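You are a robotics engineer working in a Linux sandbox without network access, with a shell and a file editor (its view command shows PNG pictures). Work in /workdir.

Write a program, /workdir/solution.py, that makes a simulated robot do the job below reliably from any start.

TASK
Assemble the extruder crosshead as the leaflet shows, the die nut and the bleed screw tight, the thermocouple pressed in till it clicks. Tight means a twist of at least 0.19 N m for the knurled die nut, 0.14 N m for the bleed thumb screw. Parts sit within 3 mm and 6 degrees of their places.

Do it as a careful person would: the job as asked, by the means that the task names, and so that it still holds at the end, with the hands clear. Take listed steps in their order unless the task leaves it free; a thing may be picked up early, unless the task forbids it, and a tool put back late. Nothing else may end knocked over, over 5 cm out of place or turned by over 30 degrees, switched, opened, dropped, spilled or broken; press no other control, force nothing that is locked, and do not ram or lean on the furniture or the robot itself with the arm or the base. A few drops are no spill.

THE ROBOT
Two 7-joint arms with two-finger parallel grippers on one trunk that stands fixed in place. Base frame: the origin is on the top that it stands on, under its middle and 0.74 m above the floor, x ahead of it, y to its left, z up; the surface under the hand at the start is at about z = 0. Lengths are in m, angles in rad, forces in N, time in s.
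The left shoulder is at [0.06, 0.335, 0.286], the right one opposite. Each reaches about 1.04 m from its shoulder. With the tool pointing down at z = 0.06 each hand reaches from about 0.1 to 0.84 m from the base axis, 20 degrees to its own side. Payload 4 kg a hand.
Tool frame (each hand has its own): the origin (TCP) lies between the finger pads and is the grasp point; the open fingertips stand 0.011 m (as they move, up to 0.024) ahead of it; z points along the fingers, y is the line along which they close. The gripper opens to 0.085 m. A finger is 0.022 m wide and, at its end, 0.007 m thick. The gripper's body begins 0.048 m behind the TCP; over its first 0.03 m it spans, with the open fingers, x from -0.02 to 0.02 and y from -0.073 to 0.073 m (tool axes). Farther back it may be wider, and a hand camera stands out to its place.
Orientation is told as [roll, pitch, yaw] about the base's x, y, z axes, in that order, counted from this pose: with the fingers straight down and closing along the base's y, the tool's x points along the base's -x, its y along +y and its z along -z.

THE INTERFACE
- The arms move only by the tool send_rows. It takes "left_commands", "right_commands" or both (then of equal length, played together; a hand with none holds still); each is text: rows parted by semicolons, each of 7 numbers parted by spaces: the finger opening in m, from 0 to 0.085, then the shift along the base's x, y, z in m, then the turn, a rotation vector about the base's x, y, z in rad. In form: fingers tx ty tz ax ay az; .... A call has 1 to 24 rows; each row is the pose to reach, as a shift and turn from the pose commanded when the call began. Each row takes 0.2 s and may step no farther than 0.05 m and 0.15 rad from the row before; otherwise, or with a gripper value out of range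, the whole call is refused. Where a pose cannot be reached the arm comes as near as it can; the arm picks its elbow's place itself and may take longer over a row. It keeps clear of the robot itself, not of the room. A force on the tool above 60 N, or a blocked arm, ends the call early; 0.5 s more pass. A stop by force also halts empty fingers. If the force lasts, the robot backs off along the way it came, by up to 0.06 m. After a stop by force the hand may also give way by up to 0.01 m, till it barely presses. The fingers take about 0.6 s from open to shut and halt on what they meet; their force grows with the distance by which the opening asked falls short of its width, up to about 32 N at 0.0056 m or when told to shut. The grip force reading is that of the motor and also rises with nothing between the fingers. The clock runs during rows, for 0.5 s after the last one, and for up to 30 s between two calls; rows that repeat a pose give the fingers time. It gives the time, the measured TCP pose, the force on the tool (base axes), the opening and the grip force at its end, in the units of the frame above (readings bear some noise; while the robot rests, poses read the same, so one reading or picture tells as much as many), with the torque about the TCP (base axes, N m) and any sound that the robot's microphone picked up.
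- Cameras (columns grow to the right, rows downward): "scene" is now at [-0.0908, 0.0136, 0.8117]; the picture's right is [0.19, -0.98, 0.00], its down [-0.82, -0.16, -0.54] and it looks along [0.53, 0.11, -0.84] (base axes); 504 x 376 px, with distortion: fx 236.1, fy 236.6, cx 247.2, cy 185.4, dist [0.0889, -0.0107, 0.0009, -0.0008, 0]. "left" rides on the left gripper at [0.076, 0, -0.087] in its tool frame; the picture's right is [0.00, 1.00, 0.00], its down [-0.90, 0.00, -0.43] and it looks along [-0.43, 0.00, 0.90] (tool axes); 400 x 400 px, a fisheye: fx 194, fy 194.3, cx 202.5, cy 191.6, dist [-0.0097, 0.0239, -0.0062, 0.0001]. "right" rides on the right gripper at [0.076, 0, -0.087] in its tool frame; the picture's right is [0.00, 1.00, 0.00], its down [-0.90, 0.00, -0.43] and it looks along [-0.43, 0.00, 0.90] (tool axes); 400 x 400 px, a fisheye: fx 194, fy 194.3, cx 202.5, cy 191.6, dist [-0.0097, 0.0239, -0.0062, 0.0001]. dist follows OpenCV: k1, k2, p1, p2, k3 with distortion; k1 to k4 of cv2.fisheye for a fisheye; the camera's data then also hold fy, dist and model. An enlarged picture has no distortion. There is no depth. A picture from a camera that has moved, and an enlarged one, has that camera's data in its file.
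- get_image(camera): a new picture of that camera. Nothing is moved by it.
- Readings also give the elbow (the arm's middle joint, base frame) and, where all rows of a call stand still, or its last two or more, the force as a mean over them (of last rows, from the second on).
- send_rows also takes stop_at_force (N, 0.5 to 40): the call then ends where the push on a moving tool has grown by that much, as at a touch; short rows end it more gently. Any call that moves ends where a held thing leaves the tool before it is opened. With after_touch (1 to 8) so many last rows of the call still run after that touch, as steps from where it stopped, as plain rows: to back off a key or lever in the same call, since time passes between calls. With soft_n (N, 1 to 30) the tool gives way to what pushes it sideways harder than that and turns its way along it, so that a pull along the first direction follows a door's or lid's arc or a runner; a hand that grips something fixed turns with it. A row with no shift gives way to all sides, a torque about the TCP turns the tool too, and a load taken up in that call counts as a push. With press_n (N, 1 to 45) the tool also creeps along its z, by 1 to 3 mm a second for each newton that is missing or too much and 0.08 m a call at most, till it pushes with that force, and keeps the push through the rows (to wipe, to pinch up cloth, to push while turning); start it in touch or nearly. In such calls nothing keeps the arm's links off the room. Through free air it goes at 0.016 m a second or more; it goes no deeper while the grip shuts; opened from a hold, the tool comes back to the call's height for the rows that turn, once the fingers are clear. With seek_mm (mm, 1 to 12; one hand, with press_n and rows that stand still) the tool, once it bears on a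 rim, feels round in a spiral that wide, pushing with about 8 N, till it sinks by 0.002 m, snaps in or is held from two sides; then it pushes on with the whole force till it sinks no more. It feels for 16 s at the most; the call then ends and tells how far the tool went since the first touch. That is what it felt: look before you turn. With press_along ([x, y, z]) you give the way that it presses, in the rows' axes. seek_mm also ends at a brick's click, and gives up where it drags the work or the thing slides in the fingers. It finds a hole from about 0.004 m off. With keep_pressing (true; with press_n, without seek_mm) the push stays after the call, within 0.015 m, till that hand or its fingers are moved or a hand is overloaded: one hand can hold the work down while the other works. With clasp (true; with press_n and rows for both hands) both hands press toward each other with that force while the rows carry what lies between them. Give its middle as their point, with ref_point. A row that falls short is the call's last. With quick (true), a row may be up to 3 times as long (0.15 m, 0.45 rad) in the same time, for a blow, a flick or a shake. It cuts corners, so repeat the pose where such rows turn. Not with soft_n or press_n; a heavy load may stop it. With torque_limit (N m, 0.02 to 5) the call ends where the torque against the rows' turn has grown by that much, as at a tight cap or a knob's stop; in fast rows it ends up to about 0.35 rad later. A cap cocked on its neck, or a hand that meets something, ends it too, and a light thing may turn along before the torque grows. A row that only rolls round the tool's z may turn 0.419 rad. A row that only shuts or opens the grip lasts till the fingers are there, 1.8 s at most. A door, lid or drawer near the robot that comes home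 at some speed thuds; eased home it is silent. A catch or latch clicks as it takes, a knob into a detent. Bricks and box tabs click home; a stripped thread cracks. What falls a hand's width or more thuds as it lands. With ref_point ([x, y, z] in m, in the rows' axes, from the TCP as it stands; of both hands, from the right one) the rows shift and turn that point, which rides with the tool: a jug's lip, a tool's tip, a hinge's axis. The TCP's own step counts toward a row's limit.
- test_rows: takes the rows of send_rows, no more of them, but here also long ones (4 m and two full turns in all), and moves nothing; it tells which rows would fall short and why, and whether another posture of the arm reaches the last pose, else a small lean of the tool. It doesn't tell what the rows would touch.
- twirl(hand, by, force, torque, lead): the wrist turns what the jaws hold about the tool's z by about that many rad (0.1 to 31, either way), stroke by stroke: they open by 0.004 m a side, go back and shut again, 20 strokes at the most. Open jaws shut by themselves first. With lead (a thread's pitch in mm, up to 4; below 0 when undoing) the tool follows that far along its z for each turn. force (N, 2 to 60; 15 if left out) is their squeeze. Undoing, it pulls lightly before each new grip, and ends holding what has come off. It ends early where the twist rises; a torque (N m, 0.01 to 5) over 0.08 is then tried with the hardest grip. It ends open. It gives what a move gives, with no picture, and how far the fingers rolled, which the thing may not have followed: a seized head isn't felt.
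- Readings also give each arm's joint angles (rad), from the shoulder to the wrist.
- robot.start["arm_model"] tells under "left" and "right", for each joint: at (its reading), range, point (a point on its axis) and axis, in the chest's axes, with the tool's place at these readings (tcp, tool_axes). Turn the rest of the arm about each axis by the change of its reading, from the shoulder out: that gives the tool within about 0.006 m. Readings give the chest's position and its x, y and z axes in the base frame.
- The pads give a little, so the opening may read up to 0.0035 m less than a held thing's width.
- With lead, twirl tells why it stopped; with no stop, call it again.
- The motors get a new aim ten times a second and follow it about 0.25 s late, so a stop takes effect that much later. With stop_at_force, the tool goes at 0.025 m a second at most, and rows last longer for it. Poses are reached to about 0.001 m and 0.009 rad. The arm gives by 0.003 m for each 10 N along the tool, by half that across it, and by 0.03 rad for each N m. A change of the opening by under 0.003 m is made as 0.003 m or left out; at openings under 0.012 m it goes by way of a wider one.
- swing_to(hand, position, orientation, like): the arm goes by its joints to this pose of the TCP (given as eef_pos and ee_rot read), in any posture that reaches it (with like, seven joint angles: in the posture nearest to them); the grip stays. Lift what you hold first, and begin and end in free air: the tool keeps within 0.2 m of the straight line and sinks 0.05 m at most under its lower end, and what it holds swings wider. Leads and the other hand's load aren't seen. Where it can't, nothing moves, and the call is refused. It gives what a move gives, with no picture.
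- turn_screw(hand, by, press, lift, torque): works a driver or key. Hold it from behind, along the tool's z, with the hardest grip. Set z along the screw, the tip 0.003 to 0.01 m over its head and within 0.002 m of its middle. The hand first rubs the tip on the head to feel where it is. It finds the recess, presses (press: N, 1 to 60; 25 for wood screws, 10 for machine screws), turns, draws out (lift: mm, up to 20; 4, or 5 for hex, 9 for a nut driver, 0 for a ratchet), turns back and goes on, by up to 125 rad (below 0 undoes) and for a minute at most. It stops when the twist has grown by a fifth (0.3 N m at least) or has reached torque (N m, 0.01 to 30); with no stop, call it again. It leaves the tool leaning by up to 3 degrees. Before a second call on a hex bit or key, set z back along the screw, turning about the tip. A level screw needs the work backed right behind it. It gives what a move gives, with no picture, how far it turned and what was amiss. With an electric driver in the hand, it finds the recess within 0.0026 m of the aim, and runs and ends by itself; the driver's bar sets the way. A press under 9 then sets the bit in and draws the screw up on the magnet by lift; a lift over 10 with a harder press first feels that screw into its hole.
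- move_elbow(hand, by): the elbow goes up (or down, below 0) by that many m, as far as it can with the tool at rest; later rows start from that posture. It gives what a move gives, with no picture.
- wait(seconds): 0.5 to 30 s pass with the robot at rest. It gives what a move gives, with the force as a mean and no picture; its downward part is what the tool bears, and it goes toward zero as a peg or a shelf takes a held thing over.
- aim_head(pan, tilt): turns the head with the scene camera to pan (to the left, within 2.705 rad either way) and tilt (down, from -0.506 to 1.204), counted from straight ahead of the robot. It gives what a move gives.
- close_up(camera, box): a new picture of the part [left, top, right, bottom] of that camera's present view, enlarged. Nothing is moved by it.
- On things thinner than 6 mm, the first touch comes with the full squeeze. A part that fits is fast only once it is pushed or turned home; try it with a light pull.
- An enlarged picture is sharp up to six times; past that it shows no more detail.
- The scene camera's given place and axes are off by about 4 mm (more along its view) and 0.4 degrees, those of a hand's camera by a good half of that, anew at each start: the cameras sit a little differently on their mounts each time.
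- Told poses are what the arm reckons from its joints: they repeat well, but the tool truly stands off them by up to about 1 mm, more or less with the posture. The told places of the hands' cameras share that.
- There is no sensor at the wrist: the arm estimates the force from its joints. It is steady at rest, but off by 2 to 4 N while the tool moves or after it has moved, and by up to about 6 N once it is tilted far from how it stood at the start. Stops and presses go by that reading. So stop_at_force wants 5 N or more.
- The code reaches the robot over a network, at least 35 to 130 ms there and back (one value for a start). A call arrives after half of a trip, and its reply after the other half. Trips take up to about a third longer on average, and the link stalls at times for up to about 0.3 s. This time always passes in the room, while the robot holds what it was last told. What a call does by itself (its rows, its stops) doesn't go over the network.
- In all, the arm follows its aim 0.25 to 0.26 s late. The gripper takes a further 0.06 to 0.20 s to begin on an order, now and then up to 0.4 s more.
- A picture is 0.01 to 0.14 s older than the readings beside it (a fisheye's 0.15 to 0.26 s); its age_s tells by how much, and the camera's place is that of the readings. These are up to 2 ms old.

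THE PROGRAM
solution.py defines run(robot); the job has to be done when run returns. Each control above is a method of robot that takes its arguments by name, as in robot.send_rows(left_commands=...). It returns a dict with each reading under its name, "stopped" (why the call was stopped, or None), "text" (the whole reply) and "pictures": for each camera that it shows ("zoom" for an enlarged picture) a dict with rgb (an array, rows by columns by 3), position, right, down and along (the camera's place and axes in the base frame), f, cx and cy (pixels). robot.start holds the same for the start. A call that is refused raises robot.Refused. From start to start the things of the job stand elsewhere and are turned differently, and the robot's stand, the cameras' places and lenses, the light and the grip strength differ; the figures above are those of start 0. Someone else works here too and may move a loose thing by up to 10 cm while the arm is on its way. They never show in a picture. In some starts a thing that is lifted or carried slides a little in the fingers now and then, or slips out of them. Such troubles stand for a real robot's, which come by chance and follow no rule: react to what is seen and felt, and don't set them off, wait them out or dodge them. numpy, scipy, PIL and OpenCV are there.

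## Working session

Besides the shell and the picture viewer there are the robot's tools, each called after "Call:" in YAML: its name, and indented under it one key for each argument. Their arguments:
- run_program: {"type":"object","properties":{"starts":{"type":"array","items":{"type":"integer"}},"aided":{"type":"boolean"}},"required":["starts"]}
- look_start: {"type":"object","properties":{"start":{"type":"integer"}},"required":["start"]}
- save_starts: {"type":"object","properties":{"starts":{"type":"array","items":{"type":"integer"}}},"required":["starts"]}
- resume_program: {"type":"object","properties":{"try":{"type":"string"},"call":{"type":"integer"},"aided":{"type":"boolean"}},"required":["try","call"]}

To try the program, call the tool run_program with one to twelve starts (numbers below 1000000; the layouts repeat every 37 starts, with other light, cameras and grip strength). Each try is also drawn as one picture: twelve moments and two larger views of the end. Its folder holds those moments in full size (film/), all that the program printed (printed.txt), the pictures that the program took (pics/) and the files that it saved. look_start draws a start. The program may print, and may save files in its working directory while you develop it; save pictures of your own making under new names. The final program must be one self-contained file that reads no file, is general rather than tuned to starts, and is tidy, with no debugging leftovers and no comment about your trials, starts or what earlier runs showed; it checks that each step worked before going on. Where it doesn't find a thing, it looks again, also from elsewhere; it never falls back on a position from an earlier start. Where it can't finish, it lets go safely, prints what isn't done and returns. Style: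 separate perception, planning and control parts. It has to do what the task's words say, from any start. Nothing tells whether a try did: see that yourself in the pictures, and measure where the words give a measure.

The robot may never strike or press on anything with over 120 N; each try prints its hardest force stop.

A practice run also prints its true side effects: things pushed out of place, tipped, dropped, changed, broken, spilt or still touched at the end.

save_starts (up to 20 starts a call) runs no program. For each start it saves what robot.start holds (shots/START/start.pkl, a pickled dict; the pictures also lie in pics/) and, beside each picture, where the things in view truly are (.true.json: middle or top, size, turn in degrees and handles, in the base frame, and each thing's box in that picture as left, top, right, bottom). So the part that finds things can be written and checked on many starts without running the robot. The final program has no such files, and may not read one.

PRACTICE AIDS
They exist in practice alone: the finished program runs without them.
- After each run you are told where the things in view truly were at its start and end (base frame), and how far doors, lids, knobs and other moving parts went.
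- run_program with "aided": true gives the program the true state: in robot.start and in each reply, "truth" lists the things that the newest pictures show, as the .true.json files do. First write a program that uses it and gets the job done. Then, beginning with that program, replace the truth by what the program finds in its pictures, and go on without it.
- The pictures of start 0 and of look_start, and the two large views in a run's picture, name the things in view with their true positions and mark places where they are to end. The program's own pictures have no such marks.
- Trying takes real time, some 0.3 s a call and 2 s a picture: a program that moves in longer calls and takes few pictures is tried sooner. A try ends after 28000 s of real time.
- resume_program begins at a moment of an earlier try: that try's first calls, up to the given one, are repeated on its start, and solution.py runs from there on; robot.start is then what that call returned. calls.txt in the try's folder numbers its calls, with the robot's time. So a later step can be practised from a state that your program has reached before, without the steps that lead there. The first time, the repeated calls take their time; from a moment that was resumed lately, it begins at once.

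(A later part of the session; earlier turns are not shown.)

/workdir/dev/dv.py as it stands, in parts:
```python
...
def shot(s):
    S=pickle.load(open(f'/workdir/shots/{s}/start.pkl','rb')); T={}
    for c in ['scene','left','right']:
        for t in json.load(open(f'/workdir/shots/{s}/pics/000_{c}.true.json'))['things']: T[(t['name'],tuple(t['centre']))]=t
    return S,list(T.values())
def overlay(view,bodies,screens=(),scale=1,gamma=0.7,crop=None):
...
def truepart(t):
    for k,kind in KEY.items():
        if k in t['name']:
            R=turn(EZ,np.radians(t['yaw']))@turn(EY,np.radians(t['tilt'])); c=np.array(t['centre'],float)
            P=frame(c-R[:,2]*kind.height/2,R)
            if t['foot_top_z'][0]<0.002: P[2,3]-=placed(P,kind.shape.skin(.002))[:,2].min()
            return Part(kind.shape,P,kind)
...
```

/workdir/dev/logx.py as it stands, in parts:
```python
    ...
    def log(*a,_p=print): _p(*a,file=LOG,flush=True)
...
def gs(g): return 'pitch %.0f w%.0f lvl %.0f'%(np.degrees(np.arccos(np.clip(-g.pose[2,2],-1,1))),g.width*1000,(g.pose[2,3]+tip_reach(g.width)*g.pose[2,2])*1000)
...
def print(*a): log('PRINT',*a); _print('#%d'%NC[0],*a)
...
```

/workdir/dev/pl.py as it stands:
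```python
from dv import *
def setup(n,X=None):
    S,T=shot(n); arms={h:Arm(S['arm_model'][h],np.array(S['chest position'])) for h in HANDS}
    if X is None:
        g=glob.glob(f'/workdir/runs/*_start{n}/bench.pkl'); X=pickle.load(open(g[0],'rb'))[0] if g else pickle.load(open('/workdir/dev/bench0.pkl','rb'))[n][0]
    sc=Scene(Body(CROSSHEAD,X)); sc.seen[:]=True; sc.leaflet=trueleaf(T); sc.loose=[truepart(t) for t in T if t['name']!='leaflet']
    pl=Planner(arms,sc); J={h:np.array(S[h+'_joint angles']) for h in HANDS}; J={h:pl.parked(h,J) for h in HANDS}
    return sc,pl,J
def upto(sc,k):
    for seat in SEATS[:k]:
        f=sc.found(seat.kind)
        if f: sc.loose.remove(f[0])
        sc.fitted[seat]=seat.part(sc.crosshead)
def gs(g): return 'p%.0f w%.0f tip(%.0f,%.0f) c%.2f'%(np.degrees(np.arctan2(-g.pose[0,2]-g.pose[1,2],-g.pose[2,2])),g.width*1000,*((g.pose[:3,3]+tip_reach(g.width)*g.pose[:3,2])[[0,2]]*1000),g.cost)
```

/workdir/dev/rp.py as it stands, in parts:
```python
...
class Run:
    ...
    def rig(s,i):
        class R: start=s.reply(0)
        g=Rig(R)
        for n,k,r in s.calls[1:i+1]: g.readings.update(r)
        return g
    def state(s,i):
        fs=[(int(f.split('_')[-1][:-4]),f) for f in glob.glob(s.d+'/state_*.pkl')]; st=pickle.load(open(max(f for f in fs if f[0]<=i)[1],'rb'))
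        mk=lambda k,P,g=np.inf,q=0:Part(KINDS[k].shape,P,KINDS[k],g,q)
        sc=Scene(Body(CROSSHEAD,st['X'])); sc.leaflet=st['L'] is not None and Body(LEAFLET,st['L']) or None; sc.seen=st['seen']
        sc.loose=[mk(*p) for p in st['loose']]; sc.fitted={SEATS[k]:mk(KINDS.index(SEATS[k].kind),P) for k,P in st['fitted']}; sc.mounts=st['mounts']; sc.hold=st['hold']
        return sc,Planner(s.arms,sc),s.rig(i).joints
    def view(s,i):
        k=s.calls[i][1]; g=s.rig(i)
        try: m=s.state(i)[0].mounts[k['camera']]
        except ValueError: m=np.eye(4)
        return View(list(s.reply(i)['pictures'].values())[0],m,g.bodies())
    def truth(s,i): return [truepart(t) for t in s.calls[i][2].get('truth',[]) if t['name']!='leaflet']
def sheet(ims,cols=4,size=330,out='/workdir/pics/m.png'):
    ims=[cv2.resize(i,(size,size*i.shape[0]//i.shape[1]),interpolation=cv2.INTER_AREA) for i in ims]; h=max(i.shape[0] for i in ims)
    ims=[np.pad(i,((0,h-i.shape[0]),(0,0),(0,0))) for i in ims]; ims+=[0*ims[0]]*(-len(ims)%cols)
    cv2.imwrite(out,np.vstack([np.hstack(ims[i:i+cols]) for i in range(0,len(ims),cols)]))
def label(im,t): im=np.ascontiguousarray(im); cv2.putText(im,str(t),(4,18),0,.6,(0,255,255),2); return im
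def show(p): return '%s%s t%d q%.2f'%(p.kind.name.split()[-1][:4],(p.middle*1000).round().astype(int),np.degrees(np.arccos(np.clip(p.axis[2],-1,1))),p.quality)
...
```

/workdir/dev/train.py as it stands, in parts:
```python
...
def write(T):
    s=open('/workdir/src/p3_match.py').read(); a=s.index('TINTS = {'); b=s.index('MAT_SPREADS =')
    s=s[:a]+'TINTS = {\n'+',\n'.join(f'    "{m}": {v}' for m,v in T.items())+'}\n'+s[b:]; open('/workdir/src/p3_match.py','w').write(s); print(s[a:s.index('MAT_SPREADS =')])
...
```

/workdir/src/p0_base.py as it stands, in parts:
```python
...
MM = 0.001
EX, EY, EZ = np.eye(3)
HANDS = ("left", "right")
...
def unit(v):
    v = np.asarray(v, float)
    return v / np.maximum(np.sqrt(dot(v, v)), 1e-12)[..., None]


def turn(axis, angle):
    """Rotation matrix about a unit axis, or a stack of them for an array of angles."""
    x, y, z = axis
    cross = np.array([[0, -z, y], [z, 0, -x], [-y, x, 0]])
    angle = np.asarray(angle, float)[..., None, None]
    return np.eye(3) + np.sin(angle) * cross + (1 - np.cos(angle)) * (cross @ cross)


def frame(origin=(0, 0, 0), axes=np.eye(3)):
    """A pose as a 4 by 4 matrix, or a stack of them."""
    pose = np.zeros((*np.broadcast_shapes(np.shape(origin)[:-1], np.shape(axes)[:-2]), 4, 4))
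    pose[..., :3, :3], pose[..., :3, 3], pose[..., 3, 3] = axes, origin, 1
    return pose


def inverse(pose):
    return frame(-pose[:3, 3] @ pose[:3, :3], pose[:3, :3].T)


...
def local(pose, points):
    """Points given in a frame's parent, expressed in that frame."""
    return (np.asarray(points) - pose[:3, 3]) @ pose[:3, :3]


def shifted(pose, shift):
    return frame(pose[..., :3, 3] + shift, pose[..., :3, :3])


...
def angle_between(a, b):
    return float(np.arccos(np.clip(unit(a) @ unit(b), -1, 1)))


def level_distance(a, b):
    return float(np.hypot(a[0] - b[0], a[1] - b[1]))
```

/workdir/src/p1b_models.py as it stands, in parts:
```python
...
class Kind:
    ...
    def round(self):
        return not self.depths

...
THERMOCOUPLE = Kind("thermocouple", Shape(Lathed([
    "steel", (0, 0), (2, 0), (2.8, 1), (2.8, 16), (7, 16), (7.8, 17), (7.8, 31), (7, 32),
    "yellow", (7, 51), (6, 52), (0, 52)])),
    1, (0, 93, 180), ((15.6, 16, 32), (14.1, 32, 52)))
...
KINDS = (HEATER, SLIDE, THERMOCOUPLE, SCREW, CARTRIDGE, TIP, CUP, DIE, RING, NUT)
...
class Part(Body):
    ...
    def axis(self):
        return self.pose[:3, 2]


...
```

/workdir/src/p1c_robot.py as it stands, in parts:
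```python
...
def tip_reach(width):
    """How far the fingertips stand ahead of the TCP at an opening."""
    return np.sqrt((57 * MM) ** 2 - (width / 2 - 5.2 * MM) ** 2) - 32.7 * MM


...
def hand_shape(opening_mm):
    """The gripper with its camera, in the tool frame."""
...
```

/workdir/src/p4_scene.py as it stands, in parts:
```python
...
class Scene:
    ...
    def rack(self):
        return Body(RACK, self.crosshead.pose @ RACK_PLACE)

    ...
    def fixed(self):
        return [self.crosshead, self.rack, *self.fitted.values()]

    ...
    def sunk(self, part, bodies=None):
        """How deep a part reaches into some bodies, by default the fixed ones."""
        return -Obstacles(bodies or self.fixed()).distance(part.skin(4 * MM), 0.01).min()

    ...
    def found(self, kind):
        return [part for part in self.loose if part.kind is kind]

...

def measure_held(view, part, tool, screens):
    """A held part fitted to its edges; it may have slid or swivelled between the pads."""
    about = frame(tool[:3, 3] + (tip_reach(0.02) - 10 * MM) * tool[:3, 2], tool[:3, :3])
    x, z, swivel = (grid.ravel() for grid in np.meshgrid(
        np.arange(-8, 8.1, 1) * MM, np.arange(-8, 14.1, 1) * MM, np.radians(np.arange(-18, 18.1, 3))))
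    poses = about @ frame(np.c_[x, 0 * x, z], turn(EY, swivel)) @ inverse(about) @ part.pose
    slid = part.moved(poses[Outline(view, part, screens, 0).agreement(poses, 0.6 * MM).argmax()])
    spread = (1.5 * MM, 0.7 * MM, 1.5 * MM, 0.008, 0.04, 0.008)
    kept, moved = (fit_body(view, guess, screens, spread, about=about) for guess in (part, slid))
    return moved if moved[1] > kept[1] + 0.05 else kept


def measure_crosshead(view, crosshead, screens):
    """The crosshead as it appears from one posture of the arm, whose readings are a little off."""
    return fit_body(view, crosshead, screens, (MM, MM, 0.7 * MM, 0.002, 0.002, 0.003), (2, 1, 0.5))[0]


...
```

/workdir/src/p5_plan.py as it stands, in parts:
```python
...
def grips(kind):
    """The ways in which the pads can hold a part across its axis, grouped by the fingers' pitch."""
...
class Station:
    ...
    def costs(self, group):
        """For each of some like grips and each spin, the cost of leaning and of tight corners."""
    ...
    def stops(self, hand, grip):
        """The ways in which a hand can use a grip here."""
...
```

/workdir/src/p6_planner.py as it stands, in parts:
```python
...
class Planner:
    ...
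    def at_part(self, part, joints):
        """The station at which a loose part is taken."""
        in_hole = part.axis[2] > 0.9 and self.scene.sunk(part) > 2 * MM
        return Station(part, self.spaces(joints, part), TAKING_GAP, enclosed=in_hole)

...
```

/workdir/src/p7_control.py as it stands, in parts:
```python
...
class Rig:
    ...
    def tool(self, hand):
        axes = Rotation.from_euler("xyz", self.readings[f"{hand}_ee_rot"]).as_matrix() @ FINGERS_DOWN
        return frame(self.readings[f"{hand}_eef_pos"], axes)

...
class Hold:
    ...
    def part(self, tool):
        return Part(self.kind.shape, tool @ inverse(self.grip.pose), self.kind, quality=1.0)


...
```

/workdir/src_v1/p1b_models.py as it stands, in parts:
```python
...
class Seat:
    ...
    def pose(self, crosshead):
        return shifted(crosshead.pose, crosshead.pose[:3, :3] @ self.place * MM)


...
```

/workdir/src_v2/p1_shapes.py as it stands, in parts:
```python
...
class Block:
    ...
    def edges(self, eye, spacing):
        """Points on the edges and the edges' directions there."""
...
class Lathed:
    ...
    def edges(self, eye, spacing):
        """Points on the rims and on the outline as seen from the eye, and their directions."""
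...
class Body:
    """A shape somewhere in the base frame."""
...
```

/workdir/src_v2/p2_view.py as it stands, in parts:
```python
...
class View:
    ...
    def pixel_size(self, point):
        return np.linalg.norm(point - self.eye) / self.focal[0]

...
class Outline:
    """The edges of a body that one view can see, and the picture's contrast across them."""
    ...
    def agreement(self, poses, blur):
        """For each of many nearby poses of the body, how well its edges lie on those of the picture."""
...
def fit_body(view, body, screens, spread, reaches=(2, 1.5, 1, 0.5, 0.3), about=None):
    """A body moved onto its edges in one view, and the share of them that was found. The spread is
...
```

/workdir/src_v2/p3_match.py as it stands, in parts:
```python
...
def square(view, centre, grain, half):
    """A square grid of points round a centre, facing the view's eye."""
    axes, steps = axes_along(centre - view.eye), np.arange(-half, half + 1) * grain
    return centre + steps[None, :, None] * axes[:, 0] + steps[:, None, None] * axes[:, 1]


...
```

```bash
cd /workdir/dev && export OMP_NUM_THREADS=1 OPENBLAS_NUM_THREADS=1 && cat > t22.py <<'E'
from rp import *
ims=[]; im2=[]
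for name,i in (('012_start4',48),('012_start6',418),('012_start7',181),('012_start6',218),('012_start4',107)):
    r=Run(name); sc,pl,J=r.state(i); hand,k,gp,w=sc.hold; kind=KINDS[k]; tool=r.rig(i).tool(hand)
    P=Part(kind.shape,tool@inverse(gp),kind); v=r.view(i)
    about = frame(tool[:3, 3] + (tip_reach(0.02) - 10 * MM) * tool[:3, 2], tool[:3, :3])
    kept=fit_body(v,P,sc.fixed(),(1.5 * MM, 0.7 * MM, 1.5 * MM, 0.008, 0.04, 0.008),about=about); m=measure_held(v,P,tool,sc.fixed())
    print(kept[1],m[1],len(Outline(v,kept[0],[],0).points),len(Outline(v,m[0],[],0).points),v.pixel_size(P.middle))
    ims.append(label(overlay(v,[kept[0]],[],3,crop=380),i)); im2.append(label(overlay(v,[m[0]],[],3,crop=380),i))
pad=lambda i:np.pad(i,((0,max(0,380-i.shape[0])),(0,max(0,380-i.shape[1])),(0,0)))
sheet([pad(i) for i in ims+im2],5,380)
E
python3 t22.py
```

```text
0.7050359712230215 0.8125 139 128 0.00041703892779501486
0.7789473684210526 0.9333333333333333 95 90 0.00036624605398957434
0.568 0.6384615384615384 125 130 0.00040354189515216826
0.6304347826086957 0.796875 138 128 0.0004912825275083841
0.7692307692307693 0.8431372549019608 104 102 0.0004176971002394977
```

View /workdir/pics/m.png

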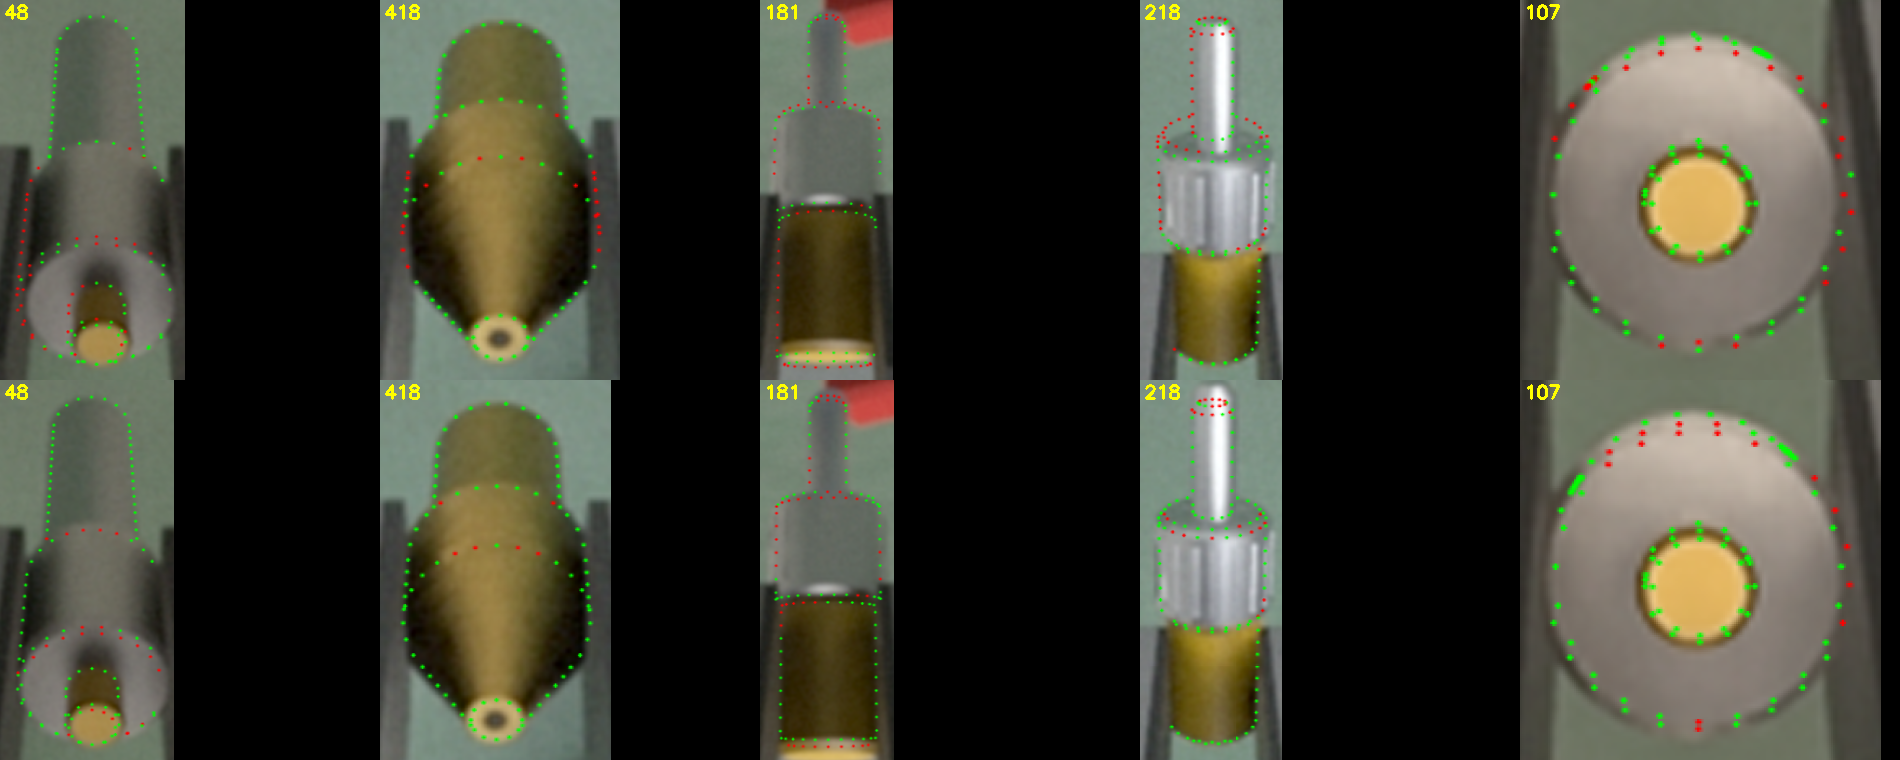

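```bash
cd /workdir && export OMP_NUM_THREADS=1 OPENBLAS_NUM_THREADS=1 && cp -r src src_v3 && python3 - <<'E'
import re
p='src/p4_scene.py'; s=open(p).read()
a=s.index('def measure_held'); b=s.index('def measure_crosshead')
s=s[:a]+'''def measure_held(view, part, tool, width, screens):
    """A held part fitted to its edges; it may have slid up or down between the pads, or swivelled.
    Its edges next to the pads are left out, for they lie in shadow and sink into them."""
    screens = [*screens, Body(hand_shape(round(width / MM) - 4), tool)]
    about = frame(tool[:3, 3] + (tip_reach(width) - 10 * MM) * tool[:3, 2], tool[:3, :3])
    rise, swivel = (grid.ravel() for grid in np.meshgrid(np.arange(-16, 12, 0.7) * MM, np.radians(range(-20, 21, 2))))
    poses = shifted(about @ frame(axes=turn(EY, swivel)) @ inverse(about) @ part.pose,
                    rise[:, None] * unit(EZ - tool[2, 1] * tool[:3, 1]))
    slid = part.moved(poses[Outline(view, part, screens, 0).agreement(poses, 0.6 * MM).argmax()])
    spread = (0.7 * MM, 0.7 * MM, 0.7 * MM, 0.008, 0.02, 0.008)
    kept, moved = (fit_body(view, guess, screens, spread, about=about) for guess in (part, slid))
    return moved if moved[1] > kept[1] + 0.15 else kept


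'''+s[b:]
open(p,'w').write(s)
E
cd dev; cat > t21.py <<'E'
from rp import *
# held measurements against truth, replayed with the present measure_held
E_=[]
for name in sys.argv[1:]:
    r=Run(name); L=open(r.d+'/log.txt').read().split('\n'); prev=None
    for n,l in enumerate(L):
        if l.startswith('    leg') or 'clearing' in l: prev=None
        if 'measure_held' in l:
            i=int(L[n-1].split()[0][1:]); sc,pl,J=r.state(i); hand,k,gp,w=sc.hold; kind=KINDS[k]; tool=r.rig(i).tool(hand)
            if prev is not None: gp=prev
            P=Part(kind.shape,tool@inverse(gp),kind); v=r.view(i)
            M,sup=measure_held(v,P,tool,w,sc.fixed()); prev=inverse(M.pose)@tool
            T=[t for t in r.truth(i) if t.kind is kind]
            if not T: continue
            t=min(T,key=lambda t:np.linalg.norm(t.middle-P.middle))
            d=((t.middle-M.middle)@tool[:3,:3]*1000).round(1); m=((M.middle-P.middle)@tool[:3,:3]*1000).round(1)
            va=np.degrees(angle_between(P.axis,v.eye-P.middle)); tl=np.degrees(np.arccos(np.clip([t.axis[2],M.axis[2]],-1,1))).round()
            E_.append(d)
            if np.abs(d).max()>2 or np.abs(m).max()>2 or abs(tl[0]-tl[1])>2 or sup<0.6:
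                print(name[-1],i,kind.name[-8:],'view %.0f'%va,'err',d,'tilts',tl,'moved',m,'%.1f deg sup %.2f'%(np.degrees(angle_between(P.axis,M.axis)),sup))
print(len(E_),np.sqrt(np.mean(np.square(E_),0)),np.mean(E_,0))
E
python3 t21.py 012_start3 012_start4 012_start6 012_start7
```

```text
3 129 e heater view 71 err [ 1.  -1.2 -2.2] tilts [1. 1.] moved [-0.1  0.   0. ] 0.2 deg sup 0.81
6 214 mocouple view 117 err [ 0.3  0.7 -0.4] tilts [93. 96.] moved [ 0.3 -0.3  0.2] 0.1 deg sup 0.61
6 218 mocouple view 116 err [0.8 0.6 0.2] tilts [90. 93.] moved [-0.5 -0.2 -0.3] 0.1 deg sup 0.61
6 265 mocouple view 89 err [ 3.  -0.1  1.7] tilts [92. 93.] moved [ 0.2 -0.3  0.1] 0.1 deg sup 0.46
6 271 mocouple view 89 err [-2.4  0.2  2.3] tilts [4. 9.] moved [ 5.2 -0.  -1.5] 12.1 deg sup 0.81
6 275 mocouple view 99 err [ 3.9  0.5 -3.9] tilts [2. 9.] moved [-8.3  0.5  2.4] 18.1 deg sup 0.54
6 277 mocouple view 84 err [ 0.4  0.3 -2.4] tilts [ 8. 11.] moved [ 3.2 -0.  -0.8] 8.1 deg sup 0.81
6 355 artridge view 6 err [ 4.8 -1.  -6.4] tilts [0. 1.] moved [-5.3 -0.   5.4] 0.7 deg sup 0.80
6 358 artridge view 5 err [ 4.3 -0.8 -6. ] tilts [1. 0.] moved [ 0.2  0.5 -0.3] 0.2 deg sup 0.85
6 360 artridge view 5 err [ 4.8 -0.8 -5.6] tilts [7. 6.] moved [ 0.4  0.1 -0.2] 0.0 deg sup 0.84
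6 364 artridge view 5 err [ 6.4 -1.5 -5.2] tilts [4. 6.] moved [-0.3  0.2 -0.3] 0.1 deg sup 0.76
6 366 artridge view 5 err [ 2.2 -1.2  0.6] tilts [4. 5.] moved [ 4.4 -0.2 -5.4] 0.2 deg sup 0.96
6 370 artridge view 5 err [ 0.6 -0.7 -2.3] tilts [7. 3.] moved [ 0.2 -0.2 -0.4] 0.0 deg sup 0.98
6 372 artridge view 5 err [-0.1 -0.9 -2.9] tilts [8. 4.] moved [0.4 0.1 0. ] 0.1 deg sup 1.00
7 116 e heater view 5 err [3.2 0.2 0.1] tilts [6. 2.] moved [-0.7  0.3 -0.5] 0.3 deg sup 0.68
7 118 e heater view 5 err [3.3 0.2 0.2] tilts [6. 1.] moved [-0.3 -0.1 -0.2] 0.2 deg sup 0.74
7 134 en slide view 18 err [2.5 0.7 0. ] tilts [0. 0.] moved [ 0.1  0.1 -0. ] 0.4 deg sup 0.62
7 159 mocouple view 63 err [0.4 0.3 0.2] tilts [93. 93.] moved [-0.4 -0.2 -0.2] 0.1 deg sup 0.53
7 181 mocouple view 75 err [ 1.2 -0.3  1.3] tilts [2. 1.] moved [-0.   0.1  0.1] 0.1 deg sup 0.58
7 276 artridge view 29 err [ 1.1  0.  -1.8] tilts [0. 1.] moved [ 2.  -0.7 -2.3] 2.5 deg sup 0.89
121 [1.3817 0.6248 1.3746] [ 0.714  -0.1562 -0.2446]
```

```bash
cd /workdir/dev && export OMP_NUM_THREADS=1 OPENBLAS_NUM_THREADS=1 && cat > t23.py <<'E'
from pl import *
from collections import Counter
C=Counter()
for n in range(37):
    S,T=shot(n); sc,pl,J=setup(n); names=Counter(t['name'] for t in T)
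    for t in T:
        if t['name']=='leaflet': continue
        p=truepart(t); C[p.kind.name,int(round(t['tilt']/5)*5)]+=1
        if t['foot_top_z'][0]>0.0015 or min(abs(t['tilt']-x) for x in p.kind.tilts)>6:
            print(n,t['name'],t['tilt'],t['foot_top_z'],'rack',(local(sc.rack.pose,p.middle)*1000).round(),'foot',(local(sc.rack.pose,p.pose[:3,3])*1000).round())
print(sorted(C.items()))
E
python3 t23.py
```

```text
13 yellow thermocouple 0 [0.006, 0.058] rack [-15. -26.  32.] foot [-15. -26.   6.]
18 bleed thumb screw 17 [0.006, 0.045] rack [-73. -21.  25.] foot [-70. -17.  10.]
28 bleed thumb screw 15 [0.006, 0.044] rack [ 71. -20.  25.] foot [ 67. -21.  10.]
[(('bleed screw', 0), 33), (('bleed screw', 15), 2), (('bleed screw', 180), 2), (('cartridge heater', 0), 148), (('die cup', 0), 37), (('die nut', 0), 37), (('extrusion die', 0), 37), (('flow cartridge', 0), 37), (('guide tip', 0), 37), (('screen slide', 0), 37), (('thermocouple', 0), 1), (('thermocouple', 95), 34), (('thrust ring', 0), 37)]
```

```bash
cd /workdir && export OMP_NUM_THREADS=1 OPENBLAS_NUM_THREADS=1 && python3 - <<'E'
p='src/p4_scene.py'; s=open(p).read()
a=s.index('def measure_held'); b=s.index('def measure_crosshead')
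s=s[:a]+'''def measure_held(view, part, tool, width, screens):
    """A held part fitted to its edges. It may have swivelled between the pads, and slid with its weight
    or along its axis, as far as this view can tell. Edges next to the pads are too dark to use."""
    screens = [*screens, Body(hand_shape(round(width / MM) - 4), tool)]
    about = frame(tool[:3, 3] + (tip_reach(width) - 10 * MM) * tool[:3, 2], tool[:3, :3])
    ways = np.array([unit(EZ - tool[2, 1] * tool[:3, 1]), part.axis])
    ways *= np.abs(ways @ unit(part.middle - view.eye))[:, None] < 0.94
    slides = (np.arange(-14, 14, 0.7)[:, None, None] * MM * ways).reshape(-1, 1, 3)
    swivelled = about @ frame(axes=turn(EY, np.radians(range(-20, 21, 2)))) @ inverse(about) @ part.pose
    poses = shifted(swivelled, slides).reshape(-1, 4, 4)
    slid = part.moved(poses[Outline(view, part, screens, 0).agreement(poses, 0.6 * MM).argmax()])
    spread = (0.7 * MM, 0.7 * MM, 0.7 * MM, 0.008, 0.02, 0.008)
    kept, moved = (fit_body(view, guess, screens, spread, about=about) for guess in (part, slid))
    return moved if moved[1] > kept[1] + 0.15 else kept


'''+s[b:]
open(p,'w').write(s)
E
cd dev; python3 t21.py 012_start3 012_start4 012_start6 012_start7; grep -v "swing_to\|send_rows" ../runs/012_start4/log.txt | sed -n '/#14[0-9] /,$p' | head -30 | cut -c1-200
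```

```text
3 129 e heater view 71 err [ 1.  -1.2 -2.2] tilts [1. 1.] moved [-0.1  0.   0. ] 0.2 deg sup 0.81
6 214 mocouple view 117 err [ 0.3  0.7 -0.4] tilts [93. 96.] moved [ 0.3 -0.3  0.2] 0.1 deg sup 0.61
6 218 mocouple view 116 err [0.8 0.6 0.2] tilts [90. 93.] moved [-0.5 -0.2 -0.3] 0.1 deg sup 0.61
6 265 mocouple view 89 err [ 3.  -0.1  1.7] tilts [92. 93.] moved [ 0.2 -0.3  0.1] 0.1 deg sup 0.46
6 271 mocouple view 89 err [-2.4  0.2  2.3] tilts [4. 9.] moved [ 5.2 -0.  -1.5] 12.1 deg sup 0.79
6 275 mocouple view 99 err [ 3.1  0.4 -3.5] tilts [2. 5.] moved [-7.6  0.6  2. ] 14.0 deg sup 0.57
6 277 mocouple view 88 err [ 2.6  0.2 -3. ] tilts [ 8. 15.] moved [ 0.2 -0.   0.2] 0.1 deg sup 0.69
6 358 artridge view 5 err [ 2.7 -0.5  3. ] tilts [1. 7.] moved [-3.4  0.2 -4. ] 7.2 deg sup 0.76
6 360 artridge view 11 err [ 1.3 -0.6  0.4] tilts [7. 7.] moved [2.3 0.2 2.8] 6.2 deg sup 0.94
6 364 artridge view 6 err [ 2.4 -1.3  1. ] tilts [4. 6.] moved [ 0.2  0.2 -0.5] 0.1 deg sup 0.92
6 370 artridge view 6 err [ 0.5 -0.6 -1.5] tilts [7. 4.] moved [ 0.1 -0.1 -0.3] 0.0 deg sup 0.99
6 372 artridge view 5 err [-0.2 -0.8 -2.2] tilts [8. 4.] moved [0.4 0.1 0.1] 0.0 deg sup 1.00
7 116 e heater view 5 err [3.2 0.2 0.1] tilts [6. 2.] moved [-0.7  0.3 -0.5] 0.3 deg sup 0.68
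7 118 e heater view 5 err [3.3 0.2 0.2] tilts [6. 1.] moved [-0.3 -0.1 -0.2] 0.2 deg sup 0.74
7 134 en slide view 18 err [2.5 0.7 0. ] tilts [0. 0.] moved [ 0.1  0.1 -0. ] 0.4 deg sup 0.62
7 159 mocouple view 63 err [0.4 0.3 0.2] tilts [93. 93.] moved [-0.4 -0.2 -0.2] 0.1 deg sup 0.53
7 181 mocouple view 75 err [ 1.2 -0.3  1.3] tilts [2. 1.] moved [-0.   0.1  0.1] 0.1 deg sup 0.58
7 276 artridge view 29 err [ 1.2  0.  -1.9] tilts [0. 1.] moved [ 1.9 -0.7 -2.2] 2.5 deg sup 0.89
121 [1.0786 0.6103 0.9007] [ 0.6041 -0.1479 -0.0017]
  #140 close_up {'camera': 'right', 'box': [131, 130, 272, 272]}
    measure_crosshead 0.1s [ 0.3  0.9 -0.4]/[ 0.  -0.1 -0. ]
    measure_seated 0.1s screen slide [ 0.  -0.1 -1.9]/[ 0.2 -0.1  0.1] sup 0.92
===== thermocouple #140 cpu 39s mem 246MB
    leg 1.9s ther[ 808 -116    8] t92 q1.44 right pitch 120 w16 lvl 31 lean 27 cost 3.5 to ther[189 -50   8] t92 q0.00
  #143 close_up {'camera': 'right', 'box': [75, 90, 329, 344]}
    update 1.1s - [] + []
    measure 0.0s ther[ 808 -115    8] t92 q1.44 [0.  0.3 0.2]/[-1.  -0.1 -0. ] sup 0.73
  #146 close_up {'camera': 'right', 'box': [156, 176, 248, 268]}
    measure 0.1s ther[ 808 -116    8] t92 q1.44 [ 0.  -0.5 -0.2]/[-0.7 -0.  -0. ] sup 0.00
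PRINT thermocouple: the thermocouple is not where it was a moment ago
    leg 1.6s ther[ 808 -115    8] t92 q1.44 right pitch 120 w16 lvl 31 lean 27 cost 2.8 to ther[189 -50   8] t92 q0.00
  #149 close_up {'camera': 'right', 'box': [75, 89, 329, 343]}
    update 2.0s - ['ther[ 808 -115    8] t92 q1.44'] + ['ther[833 -35   8] t92 q1.77', 'tip[835  -5  20] t0 q0.71']
PRINT thermocouple: the thermocouple is no longer where it was
    leg 8.2s ther[833 -35   8] t92 q1.77 None
  #152 close_up {'camera': 'right', 'box': [84, 75, 320, 311]}
    update 3.2s - ['tip[835  -5  20] t0 q0.71'] + []
PRINT thermocouple: no way was found to grip it where it lies
    leg 8.7s ther[833 -35   8] t92 q1.77 None
  #154 close_up {'camera': 'right', 'box': [84, 75, 320, 311]}
    update 2.5s - [] + []
PRINT thermocouple: no way was found to grip it where it lies
    leg 10.0s ther[833 -35   8] t92 q1.77 None
  #156 close_up {'camera': 'right', 'box': [84, 75, 320, 311]}
    update 2.3s - [] + []
PRINT thermocouple: no way was found to grip it where it lies
    leg 6.2s ther[833 -35   8] t92 q1.77 None
  #158 close_up {'camera': 'right', 'box': [84, 75, 320, 311]}
    update 2.5s - [] + []
```

```bash
cd /workdir/dev && export OMP_NUM_THREADS=1 OPENBLAS_NUM_THREADS=1 && cat > t24.py <<'E'
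from rp import *
r=Run('012_start4'); sc,pl,J=r.state(154); p=sc.found(THERMOCOUPLE)[0]
print('rack local foot',(local(sc.rack.pose,p.pose[:3,3])*1000).round(),'axis',(p.axis@sc.rack.pose[:3,:3]).round(2),'base axis',p.axis.round(2),'sunk',sc.sunk(p)*1000, [show(q) for q in sc.loose if level_distance(q.middle,p.middle)<.12])
src=pl.at_part(p,J)
for g in grips(p.kind):
    c=src.costs(g).min(1); ok=np.isfinite(c)
    if ok.any():
        n=[(gs(g[k]),[len(src.stops(h,g[k])) for h in HANDS]) for k in np.argsort(c+[x.cost for x in g])[:ok.sum()]]
        print(len(g),ok.sum(),[x for x in n if sum(x[1])][:2],'first feasible rank',next((i for i,x in enumerate(n) if sum(x[1])),None))
E
python3 t24.py
```

```text
rack local foot [ -4. 117.  10.] axis [-0.21 -0.98 -0.05] base axis [ 0.21  0.98 -0.05] sunk -10.0 ['ther[833 -35   8] t92 q1.77']
64 23 [] first feasible rank None
48 14 [] first feasible rank None
40 18 [] first feasible rank None
42 22 [] first feasible rank None
39 12 [] first feasible rank None
48 16 [] first feasible rank None
71 8 [] first feasible rank None
48 16 [] first feasible rank None
39 12 [] first feasible rank None
42 22 [] first feasible rank None
40 18 [] first feasible rank None
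48 14 [] first feasible rank None
64 23 [] first feasible rank None
63 5 [] first feasible rank None
```

```bash
cd /workdir && grep -B1 -h "heard" runs/01[12]_*/log.txt runs/009*/log.txt | cut -c1-150; grep -h "      |" runs/012_*/log.txt | sed 's/[-0-9.]\+/N/g' | sort | uniq -c | sort -rn | cut -c1-220; sed -n '/#27[5-9] /,/#290 /p' runs/012_start6/log.txt | cut -c1-170
```

```text
  #288 512.5 send_rows r {'press_n': 20} [200.6 158.3 120.3] w0.0 F [-1.9 -4.3 19.7] q [ 1.3   0.65  0.02  1.57 -0.01  0.92 -0.5 ]
      | heard: snap
--
  #194 382.2 send_rows r {'press_n': 20} [609.3  51.2 119.9] w0.0 F [-4.7 -5.1 20.8] q [ 0.6   1.03 -0.02  0.78  0.02  1.32  0.96]
      | heard: snap
--
  #99 161.8 send_rows r {'press_n': 20, 'press_along': [0, 0, -1]} [267.4  -6.9  91.2] w13.6 F [-0.9 -5.3 18.9] q [ 0.55  0.96  0.33  1.9   2.06 -1.47
      | heard: snap
     23       | stopped in row N (right hand): the force on the tool changed by as much as was asked; the commanded pose now lies on the row's line, as far along as the tool got
     16       | stopped in row N (left hand): the force on the tool changed by as much as was asked; the commanded pose now lies on the row's line, as far along as the tool got
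     14       | strokes: N
     14       | fingers rolled: N
      8       | stopped: the twist at the wrist rose to the torque asked for
      7       | the right tool went since the first touch: [N, N, N]
      6       | left hand out of reach, approached as far as the arm can: row N (row N: joint N, N at its end (N is at the shoulder); short by N m and N rad)
      5       | the left tool went since the first touch: [N, N, N]
      5       | stopped in row N (right hand): it sank and bears again, or is held from two sides; the commanded pose is now the measured one
      4       | right hand out of reach, approached as far as the arm can: row N (row N: the arm would meet the robot's body; short by N m and N rad)
      3       | stopped in row N (left hand): it sank and bears again, or is held from two sides; the commanded pose is now the measured one
      3       | right hand out of reach, approached as far as the arm can: row N (row N: joint N at its end (N is at the shoulder); short by N m and N rad)
      2       | heard: snap
      1       | the right wrist leant on something, up to N N
      1       | stopped in row N (left hand): the held thing left the tool; the commanded pose is now the measured one
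      1       | right hand out of reach, approached as far as the arm can: row N (row N: joint N, N at its end (N is at the shoulder); short by N m and N rad)
      1       | left hand out of reach, approached as far as the arm can: row N (row N: joint N at its end (N is at the shoulder); short by N m and N rad)
  #275 close_up {'camera': 'right', 'box': [112, 91, 294, 272]}
    measure_held 0.2s [-4.  -0.1 -8.3]/[-0.   9.7  0.1] sup 0.71
    measure_crosshead 0.1s [ 0.3 -0.7  0.2]/[-0.  -0.1  0.1]
  #276 483.4 send_rows r {'stop_at_force': 8} [218.8 139.2 113.1] w13.5 F [ 2.2  1.8 -2.5] q [ 0.53  1.03 -0.13  1.82 -1.26  1.25 -0.32]
  #277 close_up {'camera': 'right', 'box': [104, 85, 302, 283]}
    measure_held 0.1s [-0.2 -0.5  0. ]/[0.1 0.  0. ] sup 0.92
    measure_crosshead 0.1s [-0.4 -0.9  0.5]/[ 0.1 -0.   0.1]
  #278 485.6 send_rows r {'stop_at_force': 8} [218.8 139.3  95.3] w13.5 F [ 2.5  2.7 -1.9] q [ 0.52  1.08 -0.13  1.8  -1.26  1.24 -0.3 ]
      | stopped in row 3 (right hand): the force on the tool changed by as much as was asked; the commanded pose now lies on the row's line, as far along as the tool got
  #279 498.2 send_rows r {'press_n': 10, 'seek_mm': 4, 'press_along': [0, 0, -1]} [217.6 140.3  90.1] w13.5 F [ 2.8  4.1 -2. ] q [ 0.53  1.09 -0.14  1.78 -1.23  1.23 -0.3
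      | the right tool went since the first touch: [-0.001, 0.0008, -0.0026]
      | the right wrist leant on something, up to 10 N
      | stopped in row 3 (right hand): it sank and bears again, or is held from two sides; the commanded pose is now the measured one
    lower 0.5s thermocouple 1.8
  #280 499.4 send_rows r  [217.6 140.3  90. ] w22.4 F [ 2.5  3.8 -3.5] q [ 0.53  1.09 -0.14  1.78 -1.23  1.23 -0.3 ]
  #281 501.3 send_rows r  [217.5 140.1 152.5] w22.4 F [ 1.7  3.6 -2.9] q [ 0.52  0.94 -0.15  1.82 -1.22  1.26 -0.41]
  #282 close_up {'camera': 'right', 'box': [96, 19, 308, 231]}
    measure_crosshead 0.1s [-0.1 -0.9  0.1]/[-0.  -0.   0.1]
    measure_seated 0.1s thermocouple [-0.1  0.  -0.4]/[-0.1 -0.2  0. ] sup 0.70
  #283 505.9 swing_to r  [200.1 159.4 213.9] w22.4 F [-0.3  0.7  0.3] q [ 0.01  0.    0.02 -0.   -0.01  0.    0.01]
  #284 507.3 send_rows r  [200.1 159.4 213.8] w0.0 F [-0.4  0.6  0.3] q [ 1.3   0.55  0.02  1.42 -0.01  1.18 -0.49]
  #285 close_up {'camera': 'right', 'box': [143, 106, 265, 229]}
    measure_crosshead 0.1s [ 0.8 -0.2 -0.2]/[ 0. -0.  0.]
    measure_seated 0.1s thermocouple [ 0.1 -0.1  0.8]/[0.4 0.  0. ] sup 0.89
  #286 508.9 send_rows r  [200.3 157.5 131.6] w0.0 F [-0.7  1.6 -1.3] q [ 1.3   0.64  0.02  1.55 -0.01  0.96 -0.5 ]
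  #287 510.3 send_rows r {'stop_at_force': 8} [200.2 157.4 121.3] w0.0 F [-0.4 -0.1  1.2] q [ 1.3   0.65  0.02  1.56 -0.01  0.93 -0.5 ]
      | stopped in row 1 (right hand): the force on the tool changed by as much as was asked; the commanded pose now lies on the row's line, as far along as the tool got
  #288 512.5 send_rows r {'press_n': 20} [200.6 158.3 120.3] w0.0 F [-1.9 -4.3 19.7] q [ 1.3   0.65  0.02  1.57 -0.01  0.92 -0.5 ]
      | heard: snap
  #289 514.7 send_rows r  [200.4 157.6 202.2] w0.0 F [0.1 2.  0.1] q [ 1.3   0.56  0.01  1.45  0.    1.14 -0.51]
===== bleed screw #289 cpu 116s mem 283MB
    leg 0.1s scre[303 273  15] t0 q2.41 right pitch 0 w26 lvl 18 lean 0 cost 1.5 to seat
  #290 517.4 swing_to r  [303.  272.9 141.4] w0.0 F [-1.  -0.5  0.1] q [-0.01  0.   -0.03  0.    0.03 -0.   -0.02]
```

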